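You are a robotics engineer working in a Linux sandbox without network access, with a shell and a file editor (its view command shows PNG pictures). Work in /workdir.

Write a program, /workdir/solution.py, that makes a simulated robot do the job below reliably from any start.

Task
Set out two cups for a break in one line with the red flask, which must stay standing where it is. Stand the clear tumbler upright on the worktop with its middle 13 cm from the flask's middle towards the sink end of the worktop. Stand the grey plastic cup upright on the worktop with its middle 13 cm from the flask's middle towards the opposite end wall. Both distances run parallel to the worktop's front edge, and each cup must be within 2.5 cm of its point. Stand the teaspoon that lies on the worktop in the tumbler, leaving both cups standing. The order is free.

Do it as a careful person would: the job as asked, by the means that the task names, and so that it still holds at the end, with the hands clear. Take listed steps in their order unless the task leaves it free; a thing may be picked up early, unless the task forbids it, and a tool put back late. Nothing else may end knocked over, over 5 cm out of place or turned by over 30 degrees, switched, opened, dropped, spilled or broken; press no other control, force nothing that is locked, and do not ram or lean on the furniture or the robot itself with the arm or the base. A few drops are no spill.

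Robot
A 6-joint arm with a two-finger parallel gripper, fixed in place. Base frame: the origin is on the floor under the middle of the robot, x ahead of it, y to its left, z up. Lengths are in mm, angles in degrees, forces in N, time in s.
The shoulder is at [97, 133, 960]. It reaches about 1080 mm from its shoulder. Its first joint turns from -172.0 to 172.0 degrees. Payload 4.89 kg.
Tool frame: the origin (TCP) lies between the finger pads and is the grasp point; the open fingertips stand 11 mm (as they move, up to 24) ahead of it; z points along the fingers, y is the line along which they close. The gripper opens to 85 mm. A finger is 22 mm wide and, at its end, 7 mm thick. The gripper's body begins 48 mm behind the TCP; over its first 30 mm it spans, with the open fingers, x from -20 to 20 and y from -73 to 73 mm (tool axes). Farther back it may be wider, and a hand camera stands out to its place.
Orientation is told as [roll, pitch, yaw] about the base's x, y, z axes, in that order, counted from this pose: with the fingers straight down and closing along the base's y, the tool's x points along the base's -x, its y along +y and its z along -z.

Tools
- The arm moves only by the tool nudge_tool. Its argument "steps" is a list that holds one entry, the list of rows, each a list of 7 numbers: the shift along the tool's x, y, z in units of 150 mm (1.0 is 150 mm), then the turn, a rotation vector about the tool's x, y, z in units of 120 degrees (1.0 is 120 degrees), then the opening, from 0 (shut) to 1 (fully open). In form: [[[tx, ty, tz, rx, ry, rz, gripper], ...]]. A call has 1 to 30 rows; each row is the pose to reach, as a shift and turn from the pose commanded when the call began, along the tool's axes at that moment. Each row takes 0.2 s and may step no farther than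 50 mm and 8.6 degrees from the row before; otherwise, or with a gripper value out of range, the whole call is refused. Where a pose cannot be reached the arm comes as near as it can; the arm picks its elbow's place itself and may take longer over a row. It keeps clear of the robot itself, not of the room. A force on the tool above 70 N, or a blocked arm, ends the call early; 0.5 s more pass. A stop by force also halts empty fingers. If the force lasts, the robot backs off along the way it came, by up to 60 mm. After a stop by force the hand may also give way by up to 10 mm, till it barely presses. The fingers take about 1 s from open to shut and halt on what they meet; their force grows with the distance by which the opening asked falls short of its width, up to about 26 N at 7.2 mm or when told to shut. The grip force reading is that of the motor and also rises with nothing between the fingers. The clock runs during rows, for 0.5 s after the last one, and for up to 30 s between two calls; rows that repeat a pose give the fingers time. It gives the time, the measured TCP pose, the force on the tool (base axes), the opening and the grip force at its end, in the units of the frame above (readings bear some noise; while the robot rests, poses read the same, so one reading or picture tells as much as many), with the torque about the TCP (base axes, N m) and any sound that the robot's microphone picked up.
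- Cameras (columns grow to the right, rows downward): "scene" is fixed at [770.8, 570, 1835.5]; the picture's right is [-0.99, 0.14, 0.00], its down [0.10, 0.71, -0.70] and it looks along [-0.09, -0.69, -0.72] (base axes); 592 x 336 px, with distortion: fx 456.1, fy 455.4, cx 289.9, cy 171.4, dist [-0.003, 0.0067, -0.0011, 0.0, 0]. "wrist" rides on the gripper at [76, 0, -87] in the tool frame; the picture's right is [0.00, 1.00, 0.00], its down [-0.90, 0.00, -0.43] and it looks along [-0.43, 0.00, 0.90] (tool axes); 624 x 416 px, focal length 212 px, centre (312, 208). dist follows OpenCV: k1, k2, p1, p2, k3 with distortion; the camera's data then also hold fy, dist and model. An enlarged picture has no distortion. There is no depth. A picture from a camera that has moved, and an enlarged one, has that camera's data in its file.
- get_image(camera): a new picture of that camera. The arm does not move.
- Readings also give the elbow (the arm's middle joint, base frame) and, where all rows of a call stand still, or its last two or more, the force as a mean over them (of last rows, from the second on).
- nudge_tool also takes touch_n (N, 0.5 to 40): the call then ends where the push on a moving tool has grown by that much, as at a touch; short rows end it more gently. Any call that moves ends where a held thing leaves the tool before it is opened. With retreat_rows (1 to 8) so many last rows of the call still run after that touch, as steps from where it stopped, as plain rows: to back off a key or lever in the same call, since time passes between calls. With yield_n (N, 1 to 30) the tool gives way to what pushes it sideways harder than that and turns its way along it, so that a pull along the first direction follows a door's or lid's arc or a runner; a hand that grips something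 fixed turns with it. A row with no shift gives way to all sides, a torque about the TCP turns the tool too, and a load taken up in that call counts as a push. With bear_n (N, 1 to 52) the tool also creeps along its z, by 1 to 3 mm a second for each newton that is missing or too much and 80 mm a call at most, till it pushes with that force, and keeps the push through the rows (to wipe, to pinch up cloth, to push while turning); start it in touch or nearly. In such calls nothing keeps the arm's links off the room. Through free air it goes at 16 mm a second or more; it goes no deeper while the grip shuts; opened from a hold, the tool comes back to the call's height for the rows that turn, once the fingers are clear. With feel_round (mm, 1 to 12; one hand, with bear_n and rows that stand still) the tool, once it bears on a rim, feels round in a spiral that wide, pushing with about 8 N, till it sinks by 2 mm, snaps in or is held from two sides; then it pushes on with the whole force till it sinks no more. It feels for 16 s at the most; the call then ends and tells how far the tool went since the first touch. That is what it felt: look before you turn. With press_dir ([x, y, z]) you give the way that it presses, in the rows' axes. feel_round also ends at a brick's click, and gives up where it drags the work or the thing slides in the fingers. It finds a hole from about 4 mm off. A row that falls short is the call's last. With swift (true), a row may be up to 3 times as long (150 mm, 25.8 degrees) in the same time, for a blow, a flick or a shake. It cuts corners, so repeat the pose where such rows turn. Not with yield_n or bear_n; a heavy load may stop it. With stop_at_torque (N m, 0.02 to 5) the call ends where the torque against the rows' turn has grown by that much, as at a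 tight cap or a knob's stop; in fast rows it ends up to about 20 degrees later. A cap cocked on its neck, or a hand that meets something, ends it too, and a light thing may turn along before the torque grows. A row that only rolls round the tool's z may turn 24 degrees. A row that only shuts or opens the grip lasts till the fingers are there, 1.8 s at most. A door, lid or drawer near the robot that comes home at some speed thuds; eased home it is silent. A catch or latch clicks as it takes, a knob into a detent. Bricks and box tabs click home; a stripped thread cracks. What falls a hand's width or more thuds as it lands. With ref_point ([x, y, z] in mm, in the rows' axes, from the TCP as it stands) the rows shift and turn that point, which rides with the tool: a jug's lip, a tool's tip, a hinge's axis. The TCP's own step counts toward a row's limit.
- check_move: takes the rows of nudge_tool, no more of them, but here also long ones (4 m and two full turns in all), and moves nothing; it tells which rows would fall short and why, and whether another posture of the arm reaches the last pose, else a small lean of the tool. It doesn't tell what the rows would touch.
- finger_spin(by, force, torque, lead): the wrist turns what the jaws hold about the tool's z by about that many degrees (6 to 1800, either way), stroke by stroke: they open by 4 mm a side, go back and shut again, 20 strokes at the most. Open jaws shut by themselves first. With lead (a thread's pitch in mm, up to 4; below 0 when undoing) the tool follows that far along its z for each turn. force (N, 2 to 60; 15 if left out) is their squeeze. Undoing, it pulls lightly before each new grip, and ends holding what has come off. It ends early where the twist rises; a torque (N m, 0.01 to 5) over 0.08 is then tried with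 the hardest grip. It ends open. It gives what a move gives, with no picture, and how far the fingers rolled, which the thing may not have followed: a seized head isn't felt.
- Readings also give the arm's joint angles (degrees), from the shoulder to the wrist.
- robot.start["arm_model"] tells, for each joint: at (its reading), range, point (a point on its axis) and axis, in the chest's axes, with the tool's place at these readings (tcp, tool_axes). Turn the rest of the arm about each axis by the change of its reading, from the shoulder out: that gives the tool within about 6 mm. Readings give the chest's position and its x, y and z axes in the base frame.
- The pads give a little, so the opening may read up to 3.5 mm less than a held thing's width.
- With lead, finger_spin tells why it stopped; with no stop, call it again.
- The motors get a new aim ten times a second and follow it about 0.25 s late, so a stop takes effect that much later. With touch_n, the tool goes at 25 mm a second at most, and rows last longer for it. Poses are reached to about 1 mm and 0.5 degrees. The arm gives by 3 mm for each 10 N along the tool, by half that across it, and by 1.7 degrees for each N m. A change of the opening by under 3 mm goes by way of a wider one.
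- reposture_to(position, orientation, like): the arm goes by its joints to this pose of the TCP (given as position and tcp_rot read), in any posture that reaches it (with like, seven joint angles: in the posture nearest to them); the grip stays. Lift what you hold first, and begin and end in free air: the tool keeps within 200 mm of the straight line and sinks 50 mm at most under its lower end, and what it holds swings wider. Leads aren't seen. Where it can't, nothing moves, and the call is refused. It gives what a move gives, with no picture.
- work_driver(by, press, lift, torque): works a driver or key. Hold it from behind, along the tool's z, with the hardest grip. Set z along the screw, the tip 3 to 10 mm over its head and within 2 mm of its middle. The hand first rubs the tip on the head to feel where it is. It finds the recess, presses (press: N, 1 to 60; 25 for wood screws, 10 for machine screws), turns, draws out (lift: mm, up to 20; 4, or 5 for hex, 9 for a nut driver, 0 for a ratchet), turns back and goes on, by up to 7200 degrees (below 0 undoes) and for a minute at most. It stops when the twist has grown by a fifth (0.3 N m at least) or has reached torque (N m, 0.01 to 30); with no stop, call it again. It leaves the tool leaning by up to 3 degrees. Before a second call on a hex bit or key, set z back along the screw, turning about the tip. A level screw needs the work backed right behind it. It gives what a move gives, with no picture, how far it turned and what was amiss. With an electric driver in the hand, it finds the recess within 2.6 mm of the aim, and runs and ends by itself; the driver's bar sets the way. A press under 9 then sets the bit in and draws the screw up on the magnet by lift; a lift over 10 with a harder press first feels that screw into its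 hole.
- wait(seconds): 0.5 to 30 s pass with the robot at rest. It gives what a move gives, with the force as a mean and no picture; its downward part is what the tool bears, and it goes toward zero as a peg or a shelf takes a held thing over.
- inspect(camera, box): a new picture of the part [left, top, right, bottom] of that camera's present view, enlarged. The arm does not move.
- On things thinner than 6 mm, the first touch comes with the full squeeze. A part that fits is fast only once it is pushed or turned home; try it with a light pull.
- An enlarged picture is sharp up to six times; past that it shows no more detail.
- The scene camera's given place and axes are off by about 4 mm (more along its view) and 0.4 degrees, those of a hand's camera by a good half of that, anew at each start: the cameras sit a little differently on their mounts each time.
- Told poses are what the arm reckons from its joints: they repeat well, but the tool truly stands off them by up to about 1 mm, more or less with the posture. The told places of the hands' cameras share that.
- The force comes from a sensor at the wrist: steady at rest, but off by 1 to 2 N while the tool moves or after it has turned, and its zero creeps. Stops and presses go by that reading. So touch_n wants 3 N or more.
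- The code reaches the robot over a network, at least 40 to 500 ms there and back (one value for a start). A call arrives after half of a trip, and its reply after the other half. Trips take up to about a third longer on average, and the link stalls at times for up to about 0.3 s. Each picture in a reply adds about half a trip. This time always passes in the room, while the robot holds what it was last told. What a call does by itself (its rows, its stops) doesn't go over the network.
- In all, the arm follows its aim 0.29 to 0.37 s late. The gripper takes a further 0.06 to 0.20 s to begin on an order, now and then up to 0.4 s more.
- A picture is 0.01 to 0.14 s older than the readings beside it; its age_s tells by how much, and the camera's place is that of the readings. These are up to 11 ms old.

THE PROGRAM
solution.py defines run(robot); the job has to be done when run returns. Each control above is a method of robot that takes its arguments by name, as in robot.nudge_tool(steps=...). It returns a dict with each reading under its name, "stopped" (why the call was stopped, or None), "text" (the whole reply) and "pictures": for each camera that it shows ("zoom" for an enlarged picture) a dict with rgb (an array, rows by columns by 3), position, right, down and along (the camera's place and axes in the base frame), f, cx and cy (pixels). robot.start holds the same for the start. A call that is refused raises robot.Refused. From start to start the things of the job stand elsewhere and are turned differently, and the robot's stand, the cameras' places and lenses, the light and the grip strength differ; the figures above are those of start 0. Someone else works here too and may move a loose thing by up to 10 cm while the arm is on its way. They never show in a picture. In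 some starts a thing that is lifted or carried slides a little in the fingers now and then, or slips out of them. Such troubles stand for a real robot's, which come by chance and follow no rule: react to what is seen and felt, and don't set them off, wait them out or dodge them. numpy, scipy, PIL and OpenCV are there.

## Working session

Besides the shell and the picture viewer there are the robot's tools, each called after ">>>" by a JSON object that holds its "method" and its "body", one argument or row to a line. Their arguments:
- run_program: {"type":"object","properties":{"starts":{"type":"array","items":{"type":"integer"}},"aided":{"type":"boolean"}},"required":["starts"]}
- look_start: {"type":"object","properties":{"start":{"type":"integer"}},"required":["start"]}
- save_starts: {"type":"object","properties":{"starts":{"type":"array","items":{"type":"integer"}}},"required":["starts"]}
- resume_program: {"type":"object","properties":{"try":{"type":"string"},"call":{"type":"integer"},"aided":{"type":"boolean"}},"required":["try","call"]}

Start 0 reads:
clock: 0.0
position: [510.4, 15.0, 1180.9]
tcp_rot: [0.0, -0.1, 0.0]
ft_force: [0.0, 0.0, 0.0]
moment: [0.0, 0.0, 0.0]
width: 85.2
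gripper_force: 0.0
joint angles: [-15.4, -8.1, 0.0, 91.9, 83.9, 90.0, -15.4]
elbow: [3.8, 23.0, 1381.0]
chest position: [-0.0, 0.1, 960.0]
chest axes: [[1.0, 0.0002, 0.0], [-0.0002, 1.0, 0.0], [0.0, 0.0, 1.0]]
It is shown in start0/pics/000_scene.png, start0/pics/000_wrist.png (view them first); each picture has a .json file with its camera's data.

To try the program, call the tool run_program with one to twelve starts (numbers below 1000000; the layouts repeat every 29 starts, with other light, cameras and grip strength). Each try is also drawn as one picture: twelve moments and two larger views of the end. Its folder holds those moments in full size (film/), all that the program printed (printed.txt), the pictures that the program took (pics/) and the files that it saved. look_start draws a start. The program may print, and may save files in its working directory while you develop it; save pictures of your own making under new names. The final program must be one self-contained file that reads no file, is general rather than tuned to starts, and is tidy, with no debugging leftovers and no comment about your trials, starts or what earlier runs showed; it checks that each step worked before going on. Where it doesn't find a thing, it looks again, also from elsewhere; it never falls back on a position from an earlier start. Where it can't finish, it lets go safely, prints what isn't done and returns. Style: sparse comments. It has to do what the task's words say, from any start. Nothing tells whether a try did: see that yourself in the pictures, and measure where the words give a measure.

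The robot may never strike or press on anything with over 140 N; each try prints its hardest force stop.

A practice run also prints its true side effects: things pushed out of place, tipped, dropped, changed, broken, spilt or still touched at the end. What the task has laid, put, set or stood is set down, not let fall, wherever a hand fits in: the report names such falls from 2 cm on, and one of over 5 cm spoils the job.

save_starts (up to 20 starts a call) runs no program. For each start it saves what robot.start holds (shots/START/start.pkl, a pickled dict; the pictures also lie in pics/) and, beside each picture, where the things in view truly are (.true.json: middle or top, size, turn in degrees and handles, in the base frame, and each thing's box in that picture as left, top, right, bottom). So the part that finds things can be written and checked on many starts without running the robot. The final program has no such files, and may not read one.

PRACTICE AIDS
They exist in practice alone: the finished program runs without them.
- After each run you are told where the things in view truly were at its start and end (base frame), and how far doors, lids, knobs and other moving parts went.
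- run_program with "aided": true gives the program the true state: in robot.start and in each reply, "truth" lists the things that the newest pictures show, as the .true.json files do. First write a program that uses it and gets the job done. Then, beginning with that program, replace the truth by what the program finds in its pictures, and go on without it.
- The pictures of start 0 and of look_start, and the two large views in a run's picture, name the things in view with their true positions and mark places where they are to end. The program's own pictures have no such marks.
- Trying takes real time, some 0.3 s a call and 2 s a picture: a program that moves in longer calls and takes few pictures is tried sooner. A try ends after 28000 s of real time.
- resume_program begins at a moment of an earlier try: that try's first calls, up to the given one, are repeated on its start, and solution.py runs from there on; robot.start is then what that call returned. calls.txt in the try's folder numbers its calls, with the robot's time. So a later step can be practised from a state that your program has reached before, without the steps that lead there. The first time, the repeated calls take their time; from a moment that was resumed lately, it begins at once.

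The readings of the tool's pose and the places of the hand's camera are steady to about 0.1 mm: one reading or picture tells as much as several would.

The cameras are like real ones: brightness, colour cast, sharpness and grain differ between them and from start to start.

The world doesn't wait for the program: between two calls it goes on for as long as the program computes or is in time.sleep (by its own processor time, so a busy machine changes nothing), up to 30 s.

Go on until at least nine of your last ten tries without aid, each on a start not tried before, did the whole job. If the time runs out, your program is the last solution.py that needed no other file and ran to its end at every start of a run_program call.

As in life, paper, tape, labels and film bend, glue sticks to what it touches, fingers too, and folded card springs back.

```bash
cd /workdir; ls -laR . | head -50; cat start0/pics/*.json; nproc; python3 -c "import cv2, scipy, numpy; print(cv2.__version__, scipy.__version__, numpy.__version__)"; pip list 2>/dev/null
```

```text
.:
total 16
drwxr-xr-x  4 agent agent 4096 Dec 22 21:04 .
drwxr-xr-x 22 root  root  4096 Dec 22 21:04 ..
drwxr-xr-x  2 agent agent 4096 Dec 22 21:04 pics
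drwxr-xr-x  3 agent agent 4096 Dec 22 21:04 start0

./pics:
total 8
drwxr-xr-x 2 agent agent 4096 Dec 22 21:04 .
drwxr-xr-x 4 agent agent 4096 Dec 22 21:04 ..

./start0:
total 12
drwxr-xr-x 3 agent agent 4096 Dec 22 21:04 .
drwxr-xr-x 4 agent agent 4096 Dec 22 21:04 ..
drwxr-xr-x 2 agent agent 4096 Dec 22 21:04 pics

./start0/pics:
total 660
drwxr-xr-x 2 agent agent   4096 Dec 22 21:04 .
drwxr-xr-x 3 agent agent   4096 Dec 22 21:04 ..
-rw-r--r-- 1 agent agent    269 Jan  1  1970 000_scene.json
-rw-r--r-- 1 agent agent 316534 Jan  1  1970 000_scene.png
-rw-r--r-- 1 agent agent    193 Jan  1  1970 000_wrist.json
-rw-r--r-- 1 agent agent 338405 Jan  1  1970 000_wrist.png
{"position": [770.8, 570.0, 1835.5], "right": [-0.9908, 0.1356, 0.0], "down": [0.097, 0.709, -0.6985], "along": [-0.0947, -0.6921, -0.7156], "f": 456.1, "cx": 289.9, "cy": 171.4, "fy": 455.4, "dist": [-0.003, 0.0067, -0.0011, 0.0, 0], "model": "radial", "age_s": 0.123}{"position": [434.9, 16.2, 1267.3], "right": [-0.0021, 1.0, -0.0009], "down": [0.9023, 0.0023, 0.4312], "along": [0.4312, 0.0001, -0.9023], "f": 211.6, "cx": 312.0, "cy": 208.0, "age_s": 0.017}2
4.12.0 1.16.1 2.3.5
```

View /workdir/start0/pics/000_scene.png

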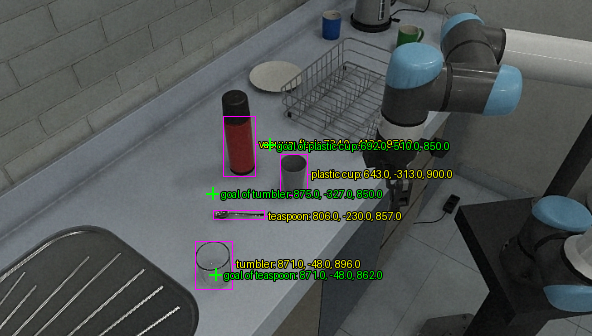

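View /workdir/start0/pics/000_wrist.png

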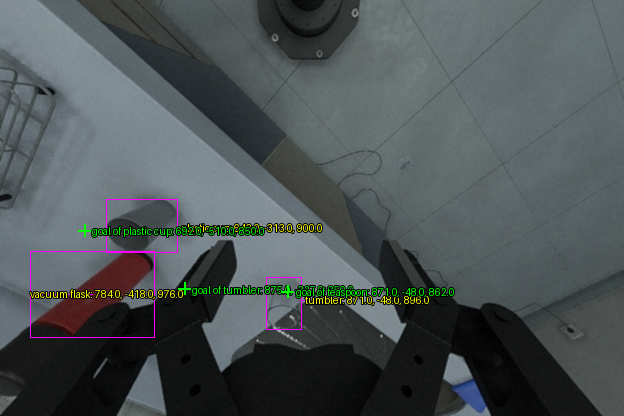

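>>> {"method": "save_starts", "body": {
  "starts": [0,1,2,3,4,5,6,7,8,9,10,11,12,13,14,15,16,17,18]
}}

```text
shots/0: start.pkl, pics/000_scene.true.json, pics/000_wrist.true.json
shots/1: start.pkl, pics/000_scene.true.json, pics/000_wrist.true.json
shots/2: start.pkl, pics/000_scene.true.json, pics/000_wrist.true.json
shots/3: start.pkl, pics/000_scene.true.json, pics/000_wrist.true.json
shots/4: start.pkl, pics/000_scene.true.json, pics/000_wrist.true.json
shots/5: start.pkl, pics/000_scene.true.json, pics/000_wrist.true.json
shots/6: start.pkl, pics/000_scene.true.json, pics/000_wrist.true.json
shots/7: start.pkl, pics/000_scene.true.json, pics/000_wrist.true.json
shots/8: start.pkl, pics/000_scene.true.json, pics/000_wrist.true.json
shots/9: start.pkl, pics/000_scene.true.json, pics/000_wrist.true.json
shots/10: start.pkl, pics/000_scene.true.json, pics/000_wrist.true.json
shots/11: start.pkl, pics/000_scene.true.json, pics/000_wrist.true.json
shots/12: start.pkl, pics/000_scene.true.json, pics/000_wrist.true.json
shots/13: start.pkl, pics/000_scene.true.json, pics/000_wrist.true.json
shots/14: start.pkl, pics/000_scene.true.json, pics/000_wrist.true.json
shots/15: start.pkl, pics/000_scene.true.json, pics/000_wrist.true.json
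shots/16: start.pkl, pics/000_scene.true.json, pics/000_wrist.true.json
shots/17: start.pkl, pics/000_scene.true.json, pics/000_wrist.true.json
shots/18: start.pkl, pics/000_scene.true.json, pics/000_wrist.true.json
```

```bash
cd /workdir; ls shots/0 shots/0/pics; cat shots/0/pics/*.true.json; python3 -c "
import pickle
s=pickle.load(open('shots/0/start.pkl','rb'))
for k,v in s.items():
    if k!='pictures': print(k,':',v)
for k,v in s['pictures'].items(): print(k,{a:(b if a!='rgb' else b.shape) for a,b in v.items()})
"
```

```text
shots/0:
pics
start.pkl

shots/0/pics:
000_scene.json
000_scene.png
000_scene.true.json
000_wrist.json
000_wrist.png
000_wrist.true.json
{"time_s": 0.0, "things": [{"name": "tumbler", "centre": [871.0, -48.0, 896.0], "size": [80.0, 78.0, 92.0], "yaw": -137.0, "tilt": 0, "foot_top_z": [850.0, 942.0], "box": [195, 241, 232, 289]}, {"name": "right worktop", "top": [472.0, -713.0, 850.0], "size": [1580.0, 670.0], "yaw": -135.0}, {"name": "plastic cup", "centre": [643.0, -313.0, 900.0], "size": [74.0, 72.0, 100.0], "yaw": -8.0, "tilt": 0, "foot_top_z": [850.0, 950.0], "box": [280, 154, 307, 195]}, {"name": "teaspoon", "centre": [806.0, -230.0, 857.0], "size": [140.0, 29.0, 14.0], "yaw": -6.0, "tilt": 0, "foot_top_z": [850.0, 864.0], "handles": [[787.0, -228.0, 857.0]], "box": [213, 210, 264, 219]}, {"name": "glass", "top": [871.0, -48.0, 862.0], "size": [49.0, 49.0], "yaw": -137.0}, {"name": "vacuum flask", "centre": [784.0, -418.0, 976.0], "size": [76.0, 76.0, 253.0], "yaw": -135.0, "tilt": 0, "foot_top_z": [850.0, 1103.0], "box": [223, 116, 255, 176]}]}{"time_s": 0.0, "things": [{"name": "tumbler", "centre": [871.0, -48.0, 896.0], "size": [80.0, 78.0, 92.0], "yaw": -137.0, "tilt": 0, "foot_top_z": [850.0, 942.0], "box": [266, 277, 301, 329]},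 {"name": "right worktop", "top": [472.0, -713.0, 850.0], "size": [1580.0, 670.0], "yaw": -135.0}, {"name": "plastic cup", "centre": [643.0, -313.0, 900.0], "size": [74.0, 72.0, 100.0], "yaw": -8.0, "tilt": 0, "foot_top_z": [850.0, 950.0], "box": [106, 199, 177, 252]}, {"name": "teaspoon", "centre": [806.0, -230.0, 857.0], "size": [140.0, 29.0, 14.0], "yaw": -6.0, "tilt": 0, "foot_top_z": [850.0, 864.0], "handles": [[787.0, -228.0, 857.0]]}, {"name": "glass", "top": [871.0, -48.0, 862.0], "size": [49.0, 49.0], "yaw": -137.0}, {"name": "vacuum flask", "centre": [784.0, -418.0, 976.0], "size": [76.0, 76.0, 253.0], "yaw": -135.0, "tilt": 0, "foot_top_z": [850.0, 1103.0], "box": [30, 251, 154, 337]}]}stopped : None
text : clock: 0.0
position: [510.4, 15.0, 1180.9]
tcp_rot: [0.0, -0.1, 0.0]
ft_force: [0.0, 0.0, 0.0]
moment: [0.0, 0.0, 0.0]
width: 85.2
gripper_force: 0.0
joint angles: [-15.4, -8.1, 0.0, 91.9, 83.9, 90.0, -15.4]
elbow: [3.8, 23.0, 1381.0]
chest position: [-0.0, 0.1, 960.0]
chest axes: [[1.0, 0.0002, 0.0], [-0.0002, 1.0, 0.0], [0.0, 0.0, 1.0]]
clock : 0.0
position : [510.4, 15.0, 1180.9]
tcp_rot : [0.0, -0.1, 0.0]
ft_force : [0.0, 0.0, 0.0]
moment : [0.0, 0.0, 0.0]
width : 85.2
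gripper_force : 0.0
joint angles : [-15.4, -8.1, 0.0, 91.9, 83.9, 90.0, -15.4]
elbow : [3.8, 23.0, 1381.0]
chest position : [-0.0, 0.1, 960.0]
chest axes : [[1.0, 0.0002, 0.0], [-0.0002, 1.0, 0.0], [0.0, 0.0, 1.0]]
arm_model : {'at': [-15.37, -8.08, 0.0, 91.9, 83.88, 89.99, -15.39], 'range': [[-170.0, 170.0], [-95.0, 112.0], [0.0, 0.0], [2.0, 164.0], [-66.0, 273.0], [-170.0, 170.0], [-175.0, 175.0]], 'point': [[60.0, 0.0, 0.0], [96.6, 133.1, 0.0], [96.6, 133.1, 0.0], [4.3, 22.6, 420.8], [380.1, -80.7, 463.0], [413.7, 41.8, 463.0], [510.2, 15.3, 363.1]], 'axis': [[0.0, 0.0, 1.0], [0.265, 0.9643, 0.0], [0.0, 0.0, 0.0], [0.265, 0.9643, 0.0], [-0.265, -0.9643, 0.0], [-0.9643, 0.265, -0.001], [0.001, -0.0001, -1.0]], 'slides': [False, False, False, False, False, False, False], 'tcp': [510.4, 15.2, 221.0], 'tool_axes': [[-1.0, -0.0003, -0.001], [-0.0003, 1.0, -0.0001], [0.001, -0.0001, -1.0]]}
scene {'position': array([ 770.8,  570. , 1835.5]), 'right': array([-0.9908,  0.1356,  0.    ]), 'down': array([ 0.097 ,  0.709 , -0.6985]), 'along': array([-0.0947, -0.6921, -0.7156]), 'f': 456.1, 'cx': 289.9, 'cy': 171.4, 'fy': 455.4, 'dist': array([-0.003 ,  0.0067, -0.0011,  0.    ,  0.    ]), 'model': 'radial', 'age_s': 0.123, 'rgb': (336, 592, 3)}
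wrist {'position': array([ 434.9,   16.2, 1267.3]), 'right': array([-2.1e-03,  1.0e+00, -9.0e-04]), 'down': array([0.9023, 0.0023, 0.4312]), 'along': array([ 4.312e-01,  1.000e-04, -9.023e-01]), 'f': 211.6, 'cx': 312.0, 'cy': 208.0, 'age_s': 0.017, 'rgb': (416, 624, 3)}
```

```bash
cd /workdir; mkdir -p dev; cat > dev/ov.py <<'E'
import pickle,json,numpy as np,cv2
ims=[];ws=[]
for i in range(19):
    s=pickle.load(open(f'shots/{i}/start.pkl','rb'))
    t=json.load(open(f'shots/{i}/pics/000_scene.true.json'))['things']
    p=s['pictures']['scene'];w=s['pictures']['wrist']
    print(i,s['position'],s['tcp_rot'],s['chest position'],s['arm_model']['point'][0],p['position'],p['along'],p['f'],p['rgb'].shape,w['f'],w['rgb'].shape, w['position'])
    for x in t: print('     ',{k:v for k,v in x.items() if k!='box'})
    a=p['rgb'].copy();cv2.putText(a,str(i),(5,25),0,1,(255,255,0),2);ims.append(cv2.resize(a,(592,336)))
    a=w['rgb'].copy();cv2.putText(a,str(i),(5,25),0,1,(255,255,0),2);ws.append(cv2.resize(a,(624,416)))
for n,l in (('s',ims),('w',ws)):
  for k in range(2):
    L=l[1+k*9:10+k*9]
    cv2.imwrite(f'dev/ov_{n}{k}.png',np.vstack([np.hstack(L[j*3:j*3+3]) for j in range(3)])[...,::-1])
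E
python3 dev/ov.py
```

```text
0 [510.4, 15.0, 1180.9] [0.0, -0.1, 0.0] [-0.0, 0.1, 960.0] [60.0, 0.0, 0.0] [ 770.8  570.  1835.5] [-0.0947 -0.6921 -0.7156] 456.1 (336, 592, 3) 211.6 (416, 624, 3) [ 434.9   16.2 1267.3]
      {'name': 'tumbler', 'centre': [871.0, -48.0, 896.0], 'size': [80.0, 78.0, 92.0], 'yaw': -137.0, 'tilt': 0, 'foot_top_z': [850.0, 942.0]}
      {'name': 'right worktop', 'top': [472.0, -713.0, 850.0], 'size': [1580.0, 670.0], 'yaw': -135.0}
      {'name': 'plastic cup', 'centre': [643.0, -313.0, 900.0], 'size': [74.0, 72.0, 100.0], 'yaw': -8.0, 'tilt': 0, 'foot_top_z': [850.0, 950.0]}
      {'name': 'teaspoon', 'centre': [806.0, -230.0, 857.0], 'size': [140.0, 29.0, 14.0], 'yaw': -6.0, 'tilt': 0, 'foot_top_z': [850.0, 864.0], 'handles': [[787.0, -228.0, 857.0]]}
      {'name': 'glass', 'top': [871.0, -48.0, 862.0], 'size': [49.0, 49.0], 'yaw': -137.0}
      {'name': 'vacuum flask', 'centre': [784.0, -418.0, 976.0], 'size': [76.0, 76.0, 253.0], 'yaw': -135.0, 'tilt': 0, 'foot_top_z': [850.0, 1103.0]}
1 [550.4, 154.7, 1087.4] [0.0, 0.0, 0.0] [-0.1, 0.1, 960.0] [60.0, 0.0, 0.0] [1025.7  496.3 1928. ] [-0.2757 -0.6306 -0.7255] 456.1 (336, 592, 3) 211.6 (416, 624, 3) [ 473.9  154.1 1173.8]
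      {'name': 'tumbler', 'centre': [688.0, -156.0, 896.0], 'size': [80.0, 78.0, 92.0], 'yaw': 61.0, 'tilt': 0, 'foot_top_z': [850.0, 942.0]}
      {'name': 'right worktop', 'top': [508.0, -748.0, 850.0], 'size': [1580.0, 670.0], 'yaw': -135.0}
      {'name': 'plastic cup', 'centre': [493.0, -490.0, 900.0], 'size': [74.0, 72.0, 100.0], 'yaw': 179.0, 'tilt': 0, 'foot_top_z': [850.0, 950.0]}
      {'name': 'teaspoon', 'centre': [568.0, -329.0, 857.0], 'size': [140.0, 29.0, 14.0], 'yaw': 96.0, 'tilt': 0, 'foot_top_z': [850.0, 864.0], 'handles': [[570.0, -348.0, 857.0]]}
      {'name': 'glass', 'top': [688.0, -156.0, 862.0], 'size': [49.0, 49.0], 'yaw': 61.0}
      {'name': 'vacuum flask', 'centre': [951.0, -359.0, 976.0], 'size': [76.0, 76.0, 253.0], 'yaw': -135.0, 'tilt': 0, 'foot_top_z': [850.0, 1103.0]}
2 [460.5, -382.7, 1088.4] [0.0, 0.0, 0.0] [0.0, 0.0, 960.0] [60.0, 0.0, 0.0] [ 752.2  194.2 1687.6] [-0.0209 -0.6346 -0.7725] 333.8 (336, 592, 3) 211.6 (416, 624, 3) [ 385.2 -383.8 1174.9]
      {'name': 'tumbler', 'centre': [996.0, -128.0, 896.0], 'size': [80.0, 78.0, 92.0], 'yaw': -14.0, 'tilt': 0, 'foot_top_z': [850.0, 942.0]}
      {'name': 'right worktop', 'top': [508.0, -748.0, 850.0], 'size': [1580.0, 670.0], 'yaw': -135.0}
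      {'name': 'plastic cup', 'centre': [594.0, -537.0, 900.0], 'size': [74.0, 72.0, 100.0], 'yaw': -130.0, 'tilt': 0, 'foot_top_z': [850.0, 950.0]}
      {'name': 'teaspoon', 'centre': [717.0, -269.0, 857.0], 'size': [140.0, 29.0, 14.0], 'yaw': -150.0, 'tilt': 0, 'foot_top_z': [850.0, 864.0], 'handles': [[734.0, -259.0, 857.0]]}
      {'name': 'vacuum flask', 'centre': [803.0, -637.0, 976.0], 'size': [76.0, 76.0, 253.0], 'yaw': -135.0, 'tilt': 0, 'foot_top_z': [850.0, 1103.0]}
      {'name': 'flask cup', 'centre': [803.0, -637.0, 1082.0], 'size': [74.0, 72.0, 66.0], 'yaw': -135.0, 'tilt': 0, 'foot_top_z': [1049.0, 1115.0]}
3 [310.5, -385.4, 1156.6] [0.0, 0.0, 0.0] [0.0, 0.0, 960.0] [60.0, 0.0, 0.0] [ 809.   235.4 1564.7] [-0.3959 -0.6071 -0.689 ] 378.8 (336, 592, 3) 211.6 (416, 624, 3) [ 235.3 -386.2 1243.1]
      {'name': 'tumbler', 'centre': [729.0, -230.0, 896.0], 'size': [80.0, 78.0, 92.0], 'yaw': 66.0, 'tilt': 0, 'foot_top_z': [850.0, 942.0]}
      {'name': 'right worktop', 'top': [402.0, -783.0, 850.0], 'size': [1580.0, 670.0], 'yaw': -135.0}
      {'name': 'plastic cup', 'centre': [215.0, -520.0, 900.0], 'size': [74.0, 72.0, 100.0], 'yaw': -122.0, 'tilt': 0, 'foot_top_z': [850.0, 950.0]}
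      {'name': 'teaspoon', 'centre': [613.0, -153.0, 857.0], 'size': [140.0, 29.0, 14.0], 'yaw': 82.0, 'tilt': 0, 'foot_top_z': [850.0, 864.0], 'handles': [[610.0, -173.0, 857.0]]}
      {'name': 'glass', 'top': [729.0, -230.0, 862.0], 'size': [49.0, 49.0], 'yaw': 66.0}
      {'name': 'vacuum flask', 'centre': [535.0, -430.0, 976.0], 'size': [76.0, 76.0, 253.0], 'yaw': -135.0, 'tilt': 0, 'foot_top_z': [850.0, 1103.0]}
      {'name': 'flask cup', 'centre': [535.0, -430.0, 1082.0], 'size': [74.0, 72.0, 66.0], 'yaw': -135.0, 'tilt': 0, 'foot_top_z': [1049.0, 1115.0]}
4 [376.4, -325.6, 1128.5] [0.0, 0.0, 0.1] [-0.1, -0.1, 960.0] [60.0, 0.0, 0.0] [ 926.6  124.8 1609.5] [-0.3365 -0.6033 -0.723 ] 417.2 (336, 592, 3) 211.6 (416, 624, 3) [ 301.2 -325.4 1215. ]
      {'name': 'tumbler', 'centre': [747.0, -240.0, 896.0], 'size': [80.0, 78.0, 92.0], 'yaw': 105.0, 'tilt': 0, 'foot_top_z': [850.0, 942.0]}
      {'name': 'right worktop', 'top': [437.0, -748.0, 850.0], 'size': [1580.0, 670.0], 'yaw': -135.0}
      {'name': 'plastic cup', 'centre': [488.0, -540.0, 900.0], 'size': [74.0, 72.0, 100.0], 'yaw': 149.0, 'tilt': 0, 'foot_top_z': [850.0, 950.0]}
      {'name': 'teaspoon', 'centre': [591.0, -191.0, 857.0], 'size': [140.0, 29.0, 14.0], 'yaw': -142.0, 'tilt': 0, 'foot_top_z': [850.0, 864.0], 'handles': [[606.0, -179.0, 857.0]]}
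      {'name': 'glass', 'top': [747.0, -240.0, 862.0], 'size': [49.0, 49.0], 'yaw': 105.0}
      {'name': 'vacuum flask', 'centre': [845.0, -360.0, 976.0], 'size': [76.0, 76.0, 253.0], 'yaw': -135.0, 'tilt': 0, 'foot_top_z': [850.0, 1103.0]}
5 [554.4, -79.0, 1146.0] [0.0, 0.1, 0.1] [-0.0, -0.1, 959.9] [60.0, 0.0, 0.0] [1280.8  545.2 1783.7] [-0.4602 -0.6107 -0.6444] 456.1 (336, 592, 3) 211.6 (416, 624, 3) [ 479.5  -79.5 1232.8]
      {'name': 'tumbler', 'centre': [827.0, 57.0, 896.0], 'size': [80.0, 78.0, 92.0], 'yaw': 85.0, 'tilt': 0, 'foot_top_z': [850.0, 942.0]}
      {'name': 'plastic cup', 'centre': [557.0, -594.0, 900.0], 'size': [74.0, 72.0, 100.0], 'yaw': -10.0, 'tilt': 0, 'foot_top_z': [850.0, 950.0]}
      {'name': 'teaspoon', 'centre': [554.0, -266.0, 857.0], 'size': [140.0, 29.0, 14.0], 'yaw': 12.0, 'tilt': 0, 'foot_top_z': [850.0, 864.0], 'handles': [[535.0, -270.0, 857.0]]}
      {'name': 'glass', 'top': [827.0, 57.0, 862.0], 'size': [49.0, 49.0], 'yaw': 85.0}
      {'name': 'vacuum flask', 'centre': [859.0, -634.0, 976.0], 'size': [76.0, 76.0, 253.0], 'yaw': -135.0, 'tilt': 0, 'foot_top_z': [850.0, 1103.0]}
6 [515.5, 183.5, 1173.0] [0.0, -0.1, 0.1] [-0.2, 0.2, 960.0] [60.0, 0.0, 0.0] [ 985.2  759.1 1638.4] [-0.3263 -0.776  -0.5398] 456.1 (336, 592, 3) 211.6 (416, 624, 3) [ 440.5  183.6 1259.3]
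      {'name': 'tumbler', 'centre': [677.0, 5.0, 896.0], 'size': [80.0, 78.0, 92.0], 'yaw': -77.0, 'tilt': 0, 'foot_top_z': [850.0, 942.0]}
      {'name': 'right worktop', 'top': [366.0, -536.0, 850.0], 'size': [1580.0, 670.0], 'yaw': -135.0}
      {'name': 'plastic cup', 'centre': [561.0, -227.0, 900.0], 'size': [74.0, 72.0, 100.0], 'yaw': 160.0, 'tilt': 0, 'foot_top_z': [850.0, 950.0]}
      {'name': 'teaspoon', 'centre': [491.0, -81.0, 857.0], 'size': [140.0, 29.0, 14.0], 'yaw': -91.0, 'tilt': 0, 'foot_top_z': [850.0, 864.0], 'handles': [[491.0, -61.0, 857.0]]}
      {'name': 'vacuum flask', 'centre': [750.0, -384.0, 976.0], 'size': [76.0, 76.0, 253.0], 'yaw': -135.0, 'tilt': 0, 'foot_top_z': [850.0, 1103.0]}
7 [422.2, -210.6, 1126.0] [-0.1, 0.1, 0.0] [0.1, -0.0, 959.9] [60.0, 0.0, 0.0] [1111.1  474.7 1809.7] [-0.4105 -0.5811 -0.7027] 456.1 (336, 592, 3) 211.6 (416, 624, 3) [ 346.  -209.5 1212.5]
      {'name': 'tumbler', 'centre': [757.0, -127.0, 896.0], 'size': [80.0, 78.0, 92.0], 'yaw': 127.0, 'tilt': 0, 'foot_top_z': [850.0, 942.0]}
      {'name': 'right worktop', 'top': [402.0, -783.0, 850.0], 'size': [1580.0, 670.0], 'yaw': -135.0}
      {'name': 'plastic cup', 'centre': [530.0, -230.0, 900.0], 'size': [74.0, 72.0, 100.0], 'yaw': 120.0, 'tilt': 0, 'foot_top_z': [850.0, 950.0]}
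      {'name': 'teaspoon', 'centre': [647.0, -286.0, 857.0], 'size': [140.0, 29.0, 14.0], 'yaw': 175.0, 'tilt': 0, 'foot_top_z': [850.0, 864.0], 'handles': [[666.0, -288.0, 857.0]]}
      {'name': 'glass', 'top': [757.0, -127.0, 862.0], 'size': [49.0, 49.0], 'yaw': 127.0}
      {'name': 'vacuum flask', 'centre': [828.0, -303.0, 976.0], 'size': [76.0, 76.0, 253.0], 'yaw': -135.0, 'tilt': 0, 'foot_top_z': [850.0, 1103.0]}
      {'name': 'flask cup', 'centre': [828.0, -303.0, 1082.0], 'size': [74.0, 72.0, 66.0], 'yaw': -135.0, 'tilt': 0, 'foot_top_z': [1049.0, 1115.0]}
8 [555.1, -78.3, 1158.3] [0.0, 0.1, 0.0] [0.1, -0.2, 960.1] [60.0, 0.0, 0.0] [ -61.3 -594.1 1537.4] [ 0.7479  0.2551 -0.6128] 393.2 (336, 592, 3) 211.6 (416, 624, 3) [ 478.8  -78.7 1245.1]
      {'name': 'tumbler', 'centre': [876.0, -264.0, 896.0], 'size': [80.0, 78.0, 92.0], 'yaw': -76.0, 'tilt': 0, 'foot_top_z': [850.0, 942.0]}
      {'name': 'right worktop', 'top': [437.0, -748.0, 850.0], 'size': [1580.0, 670.0], 'yaw': -135.0}
      {'name': 'plastic cup', 'centre': [388.0, -490.0, 900.0], 'size': [74.0, 72.0, 100.0], 'yaw': -55.0, 'tilt': 0, 'foot_top_z': [850.0, 950.0]}
      {'name': 'teaspoon', 'centre': [601.0, -269.0, 857.0], 'size': [140.0, 29.0, 14.0], 'yaw': 86.0, 'tilt': 0, 'foot_top_z': [850.0, 864.0], 'handles': [[600.0, -288.0, 857.0]]}
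      {'name': 'glass', 'top': [876.0, -264.0, 862.0], 'size': [49.0, 49.0], 'yaw': -76.0}
      {'name': 'vacuum flask', 'centre': [559.0, -546.0, 976.0], 'size': [76.0, 76.0, 253.0], 'yaw': -135.0, 'tilt': 0, 'foot_top_z': [850.0, 1103.0]}
9 [527.1, 193.9, 1077.9] [0.0, -0.1, 0.0] [0.0, 0.1, 960.0] [60.0, 0.0, 0.0] [ 659.9  376.6 1651. ] [ 0.0217 -0.6734 -0.739 ] 438.4 (336, 592, 3) 211.6 (416, 624, 3) [ 450.1  193.6 1164.4]
      {'name': 'tumbler', 'centre': [903.0, -35.0, 896.0], 'size': [80.0, 78.0, 92.0], 'yaw': -35.0, 'tilt': 0, 'foot_top_z': [850.0, 942.0]}
      {'name': 'right worktop', 'top': [472.0, -713.0, 850.0], 'size': [1580.0, 670.0], 'yaw': -135.0}
      {'name': 'plastic cup', 'centre': [612.0, -364.0, 900.0], 'size': [74.0, 72.0, 100.0], 'yaw': 25.0, 'tilt': 0, 'foot_top_z': [850.0, 950.0]}
      {'name': 'teaspoon', 'centre': [685.0, -74.0, 857.0], 'size': [140.0, 29.0, 14.0], 'yaw': -38.0, 'tilt': 0, 'foot_top_z': [850.0, 864.0], 'handles': [[670.0, -62.0, 857.0]]}
      {'name': 'vacuum flask', 'centre': [761.0, -331.0, 976.0], 'size': [76.0, 76.0, 253.0], 'yaw': -135.0, 'tilt': 0, 'foot_top_z': [850.0, 1103.0]}
10 [541.6, -144.0, 1119.6] [0.0, -0.1, 0.0] [0.1, 0.0, 959.9] [60.0, 0.0, 0.0] [1106.   399.5 1797.3] [-0.4203 -0.5993 -0.6814] 456.1 (336, 592, 3) 211.6 (416, 624, 3) [ 465.  -144.2 1206.2]
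      {'name': 'tumbler', 'centre': [721.0, -140.0, 896.0], 'size': [80.0, 78.0, 92.0], 'yaw': -8.0, 'tilt': 0, 'foot_top_z': [850.0, 942.0]}
      {'name': 'right worktop', 'top': [437.0, -748.0, 850.0], 'size': [1580.0, 670.0], 'yaw': -135.0}
      {'name': 'plastic cup', 'centre': [443.0, -474.0, 900.0], 'size': [74.0, 72.0, 100.0], 'yaw': -31.0, 'tilt': 0, 'foot_top_z': [850.0, 950.0]}
      {'name': 'teaspoon', 'centre': [561.0, -399.0, 857.0], 'size': [140.0, 29.0, 14.0], 'yaw': 15.0, 'tilt': 0, 'foot_top_z': [850.0, 864.0], 'handles': [[542.0, -404.0, 857.0]]}
      {'name': 'vacuum flask', 'centre': [794.0, -456.0, 976.0], 'size': [76.0, 76.0, 253.0], 'yaw': -135.0, 'tilt': 0, 'foot_top_z': [850.0, 1103.0]}
      {'name': 'flask cup', 'centre': [794.0, -456.0, 1082.0], 'size': [74.0, 72.0, 66.0], 'yaw': -135.0, 'tilt': 0, 'foot_top_z': [1049.0, 1115.0]}
11 [552.4, 93.8, 1117.3] [0.0, 0.0, 0.0] [-0.0, 0.0, 959.9] [60.0, 0.0, 0.0] [ -85.3 -664.7 1876.9] [ 0.6057  0.3674 -0.7058] 456.1 (336, 592, 3) 211.6 (416, 624, 3) [ 477.5   94.3 1203.6]
      {'name': 'tumbler', 'centre': [884.0, -177.0, 896.0], 'size': [80.0, 78.0, 92.0], 'yaw': 12.0, 'tilt': 0, 'foot_top_z': [850.0, 942.0]}
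      {'name': 'plastic cup', 'centre': [519.0, -393.0, 900.0], 'size': [74.0, 72.0, 100.0], 'yaw': -145.0, 'tilt': 0, 'foot_top_z': [850.0, 950.0]}
      {'name': 'teaspoon', 'centre': [602.0, -216.0, 857.0], 'size': [140.0, 29.0, 14.0], 'yaw': -148.0, 'tilt': 0, 'foot_top_z': [850.0, 864.0], 'handles': [[619.0, -206.0, 857.0]]}
      {'name': 'vacuum flask', 'centre': [670.0, -461.0, 976.0], 'size': [76.0, 76.0, 253.0], 'yaw': -135.0, 'tilt': 0, 'foot_top_z': [850.0, 1103.0]}
12 [634.2, -71.7, 1089.4] [0.1, 0.0, 0.1] [0.1, -0.1, 960.1] [60.0, 0.0, 0.0] [ 113.7 -618.2 1565. ] [ 0.5743  0.4325 -0.6951] 456.1 (336, 592, 3) 211.6 (416, 624, 3) [ 557.9  -70.9 1175.6]
      {'name': 'tumbler', 'centre': [673.0, -224.0, 896.0], 'size': [80.0, 78.0, 92.0], 'yaw': -158.0, 'tilt': 0, 'foot_top_z': [850.0, 942.0]}
      {'name': 'plastic cup', 'centre': [466.0, -398.0, 900.0], 'size': [74.0, 72.0, 100.0], 'yaw': -54.0, 'tilt': 0, 'foot_top_z': [850.0, 950.0]}
      {'name': 'teaspoon', 'centre': [588.0, -416.0, 857.0], 'size': [140.0, 29.0, 14.0], 'yaw': -130.0, 'tilt': 0, 'foot_top_z': [850.0, 864.0], 'handles': [[600.0, -401.0, 857.0]]}
      {'name': 'vacuum flask', 'centre': [668.0, -440.0, 976.0], 'size': [76.0, 76.0, 253.0], 'yaw': -135.0, 'tilt': 0, 'foot_top_z': [850.0, 1103.0]}
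      {'name': 'flask cup', 'centre': [668.0, -440.0, 1082.0], 'size': [74.0, 72.0, 66.0], 'yaw': -135.0, 'tilt': 0, 'foot_top_z': [1049.0, 1115.0]}
13 [372.7, -391.1, 1097.1] [0.0, 0.0, 0.1] [-0.0, -0.1, 960.1] [60.0, 0.0, 0.0] [ 723.1  449.5 1475.7] [-0.1501 -0.7882 -0.5968] 416.6 (336, 592, 3) 211.6 (416, 624, 3) [ 297.1 -392.4 1183.1]
      {'name': 'tumbler', 'centre': [845.0, -71.0, 896.0], 'size': [80.0, 78.0, 92.0], 'yaw': 94.0, 'tilt': 0, 'foot_top_z': [850.0, 942.0]}
      {'name': 'right worktop', 'top': [472.0, -713.0, 850.0], 'size': [1580.0, 670.0], 'yaw': -135.0}
      {'name': 'plastic cup', 'centre': [545.0, -236.0, 900.0], 'size': [74.0, 72.0, 100.0], 'yaw': 11.0, 'tilt': 0, 'foot_top_z': [850.0, 950.0]}
      {'name': 'teaspoon', 'centre': [699.0, -76.0, 857.0], 'size': [140.0, 29.0, 14.0], 'yaw': -48.0, 'tilt': 0, 'foot_top_z': [850.0, 864.0], 'handles': [[686.0, -62.0, 857.0]]}
      {'name': 'vacuum flask', 'centre': [696.0, -328.0, 976.0], 'size': [76.0, 76.0, 253.0], 'yaw': -135.0, 'tilt': 0, 'foot_top_z': [850.0, 1103.0]}
      {'name': 'flask cup', 'centre': [696.0, -328.0, 1082.0], 'size': [74.0, 72.0, 66.0], 'yaw': -135.0, 'tilt': 0, 'foot_top_z': [1049.0, 1115.0]}
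      {'name': 'dish rack', 'centre': [306.0, -740.0, 913.0], 'size': [420.0, 320.0, 125.0], 'yaw': -135.0, 'tilt': 0, 'foot_top_z': [850.0, 975.0]}
14 [490.5, 66.4, 1131.2] [0.1, -0.1, 0.0] [0.0, -0.0, 959.9] [60.0, 0.0, 0.0] [ 836.9  354.6 1536.8] [-0.2625 -0.742  -0.6168] 438.2 (336, 592, 3) 211.6 (416, 624, 3) [ 414.6   65.6 1217.7]
      {'name': 'tumbler', 'centre': [898.0, -218.0, 896.0], 'size': [80.0, 78.0, 92.0], 'yaw': 99.0, 'tilt': 0, 'foot_top_z': [850.0, 942.0]}
      {'name': 'right worktop', 'top': [437.0, -748.0, 850.0], 'size': [1580.0, 670.0], 'yaw': -135.0}
      {'name': 'plastic cup', 'centre': [678.0, -389.0, 900.0], 'size': [74.0, 72.0, 100.0], 'yaw': -63.0, 'tilt': 0, 'foot_top_z': [850.0, 950.0]}
      {'name': 'teaspoon', 'centre': [602.0, -233.0, 857.0], 'size': [140.0, 29.0, 14.0], 'yaw': 99.0, 'tilt': 0, 'foot_top_z': [850.0, 864.0], 'handles': [[605.0, -252.0, 857.0]]}
      {'name': 'vacuum flask', 'centre': [816.0, -502.0, 976.0], 'size': [76.0, 76.0, 253.0], 'yaw': -135.0, 'tilt': 0, 'foot_top_z': [850.0, 1103.0]}
15 [302.3, -468.5, 1084.2] [0.0, 0.0, 0.0] [-0.1, -0.0, 960.0] [60.0, 0.0, 0.0] [1117.6  406.7 1848.8] [-0.3913 -0.5708 -0.7219] 456.1 (336, 592, 3) 211.6 (416, 624, 3) [ 225.8 -468.1 1170.8]
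      {'name': 'tumbler', 'centre': [698.0, -51.0, 896.0], 'size': [80.0, 78.0, 92.0], 'yaw': 59.0, 'tilt': 0, 'foot_top_z': [850.0, 942.0]}
      {'name': 'right worktop', 'top': [437.0, -748.0, 850.0], 'size': [1580.0, 670.0], 'yaw': -135.0}
      {'name': 'plastic cup', 'centre': [638.0, -462.0, 900.0], 'size': [74.0, 72.0, 100.0], 'yaw': -70.0, 'tilt': 0, 'foot_top_z': [850.0, 950.0]}
      {'name': 'teaspoon', 'centre': [723.0, -243.0, 857.0], 'size': [140.0, 29.0, 14.0], 'yaw': 28.0, 'tilt': 0, 'foot_top_z': [850.0, 864.0], 'handles': [[706.0, -252.0, 857.0]]}
      {'name': 'vacuum flask', 'centre': [896.0, -460.0, 976.0], 'size': [76.0, 76.0, 253.0], 'yaw': -135.0, 'tilt': 0, 'foot_top_z': [850.0, 1103.0]}
      {'name': 'dish rack', 'centre': [331.0, -716.0, 913.0], 'size': [420.0, 320.0, 125.0], 'yaw': -135.0, 'tilt': 0, 'foot_top_z': [850.0, 975.0]}
16 [285.5, -412.4, 1102.1] [0.1, 0.0, 0.0] [-0.0, -0.1, 960.1] [60.0, 0.0, 0.0] [ 387.8  453.8 1980.4] [ 0.144  -0.6031 -0.7846] 456.1 (336, 592, 3) 211.6 (416, 624, 3) [ 210.1 -413.1 1188.5]
      {'name': 'tumbler', 'centre': [822.0, -45.0, 896.0], 'size': [80.0, 78.0, 92.0], 'yaw': -94.0, 'tilt': 0, 'foot_top_z': [850.0, 942.0]}
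      {'name': 'right worktop', 'top': [437.0, -748.0, 850.0], 'size': [1580.0, 670.0], 'yaw': -135.0}
      {'name': 'plastic cup', 'centre': [451.0, -550.0, 900.0], 'size': [74.0, 72.0, 100.0], 'yaw': 171.0, 'tilt': 0, 'foot_top_z': [850.0, 950.0]}
      {'name': 'teaspoon', 'centre': [480.0, -387.0, 857.0], 'size': [140.0, 29.0, 14.0], 'yaw': 147.0, 'tilt': 0, 'foot_top_z': [850.0, 864.0], 'handles': [[497.0, -397.0, 857.0]]}
      {'name': 'vacuum flask', 'centre': [770.0, -367.0, 976.0], 'size': [76.0, 76.0, 253.0], 'yaw': -135.0, 'tilt': 0, 'foot_top_z': [850.0, 1103.0]}
      {'name': 'dish rack', 'centre': [241.0, -805.0, 913.0], 'size': [420.0, 320.0, 125.0], 'yaw': -135.0, 'tilt': 0, 'foot_top_z': [850.0, 975.0]}
17 [438.0, -214.5, 1080.8] [-0.1, 0.1, 0.0] [0.1, 0.0, 960.1] [60.0, 0.0, 0.0] [ 681.9  371.4 1561.6] [-0.013  -0.7455 -0.6664] 401.6 (336, 592, 3) 211.6 (416, 624, 3) [ 363.3 -214.6 1167.2]
      {'name': 'tumbler', 'centre': [844.0, -73.0, 896.0], 'size': [80.0, 78.0, 92.0], 'yaw': 50.0, 'tilt': 0, 'foot_top_z': [850.0, 942.0]}
      {'name': 'plastic cup', 'centre': [481.0, -513.0, 900.0], 'size': [74.0, 72.0, 100.0], 'yaw': 148.0, 'tilt': 0, 'foot_top_z': [850.0, 950.0]}
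      {'name': 'teaspoon', 'centre': [605.0, -376.0, 857.0], 'size': [140.0, 29.0, 14.0], 'yaw': 102.0, 'tilt': 0, 'foot_top_z': [850.0, 864.0], 'handles': [[609.0, -395.0, 857.0]]}
      {'name': 'glass', 'top': [844.0, -73.0, 862.0], 'size': [49.0, 49.0], 'yaw': 50.0}
      {'name': 'vacuum flask', 'centre': [900.0, -298.0, 976.0], 'size': [76.0, 76.0, 253.0], 'yaw': -135.0, 'tilt': 0, 'foot_top_z': [850.0, 1103.0]}
18 [196.3, -467.8, 1160.5] [0.0, 0.0, 0.0] [0.0, -0.1, 960.1] [60.0, 0.0, 0.0] [ 849.6  216.5 1531.9] [-0.3984 -0.6371 -0.6599] 376.7 (336, 592, 3) 211.6 (416, 624, 3) [ 121.5 -467.2 1247.1]
      {'name': 'tumbler', 'centre': [787.0, -235.0, 896.0], 'size': [80.0, 78.0, 92.0], 'yaw': 74.0, 'tilt': 0, 'foot_top_z': [850.0, 942.0]}
      {'name': 'right worktop', 'top': [366.0, -748.0, 850.0], 'size': [1580.0, 670.0], 'yaw': -135.0}
      {'name': 'plastic cup', 'centre': [414.0, -388.0, 900.0], 'size': [74.0, 72.0, 100.0], 'yaw': -79.0, 'tilt': 0, 'foot_top_z': [850.0, 950.0]}
      {'name': 'teaspoon', 'centre': [571.0, -153.0, 857.0], 'size': [140.0, 29.0, 14.0], 'yaw': 172.0, 'tilt': 0, 'foot_top_z': [850.0, 864.0], 'handles': [[591.0, -155.0, 857.0]]}
      {'name': 'glass', 'top': [787.0, -235.0, 862.0], 'size': [49.0, 49.0], 'yaw': 74.0}
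      {'name': 'vacuum flask', 'centre': [572.0, -380.0, 976.0], 'size': [76.0, 76.0, 253.0], 'yaw': -135.0, 'tilt': 0, 'foot_top_z': [850.0, 1103.0]}
      {'name': 'dish rack', 'centre': [243.0, -733.0, 913.0], 'size': [420.0, 320.0, 125.0], 'yaw': -135.0, 'tilt': 0, 'foot_top_z': [850.0, 975.0]}
      {'name': 'flask cup', 'centre': [572.0, -380.0, 1082.0], 'size': [74.0, 72.0, 66.0], 'yaw': -135.0, 'tilt': 0, 'foot_top_z': [1049.0, 1115.0]}
```

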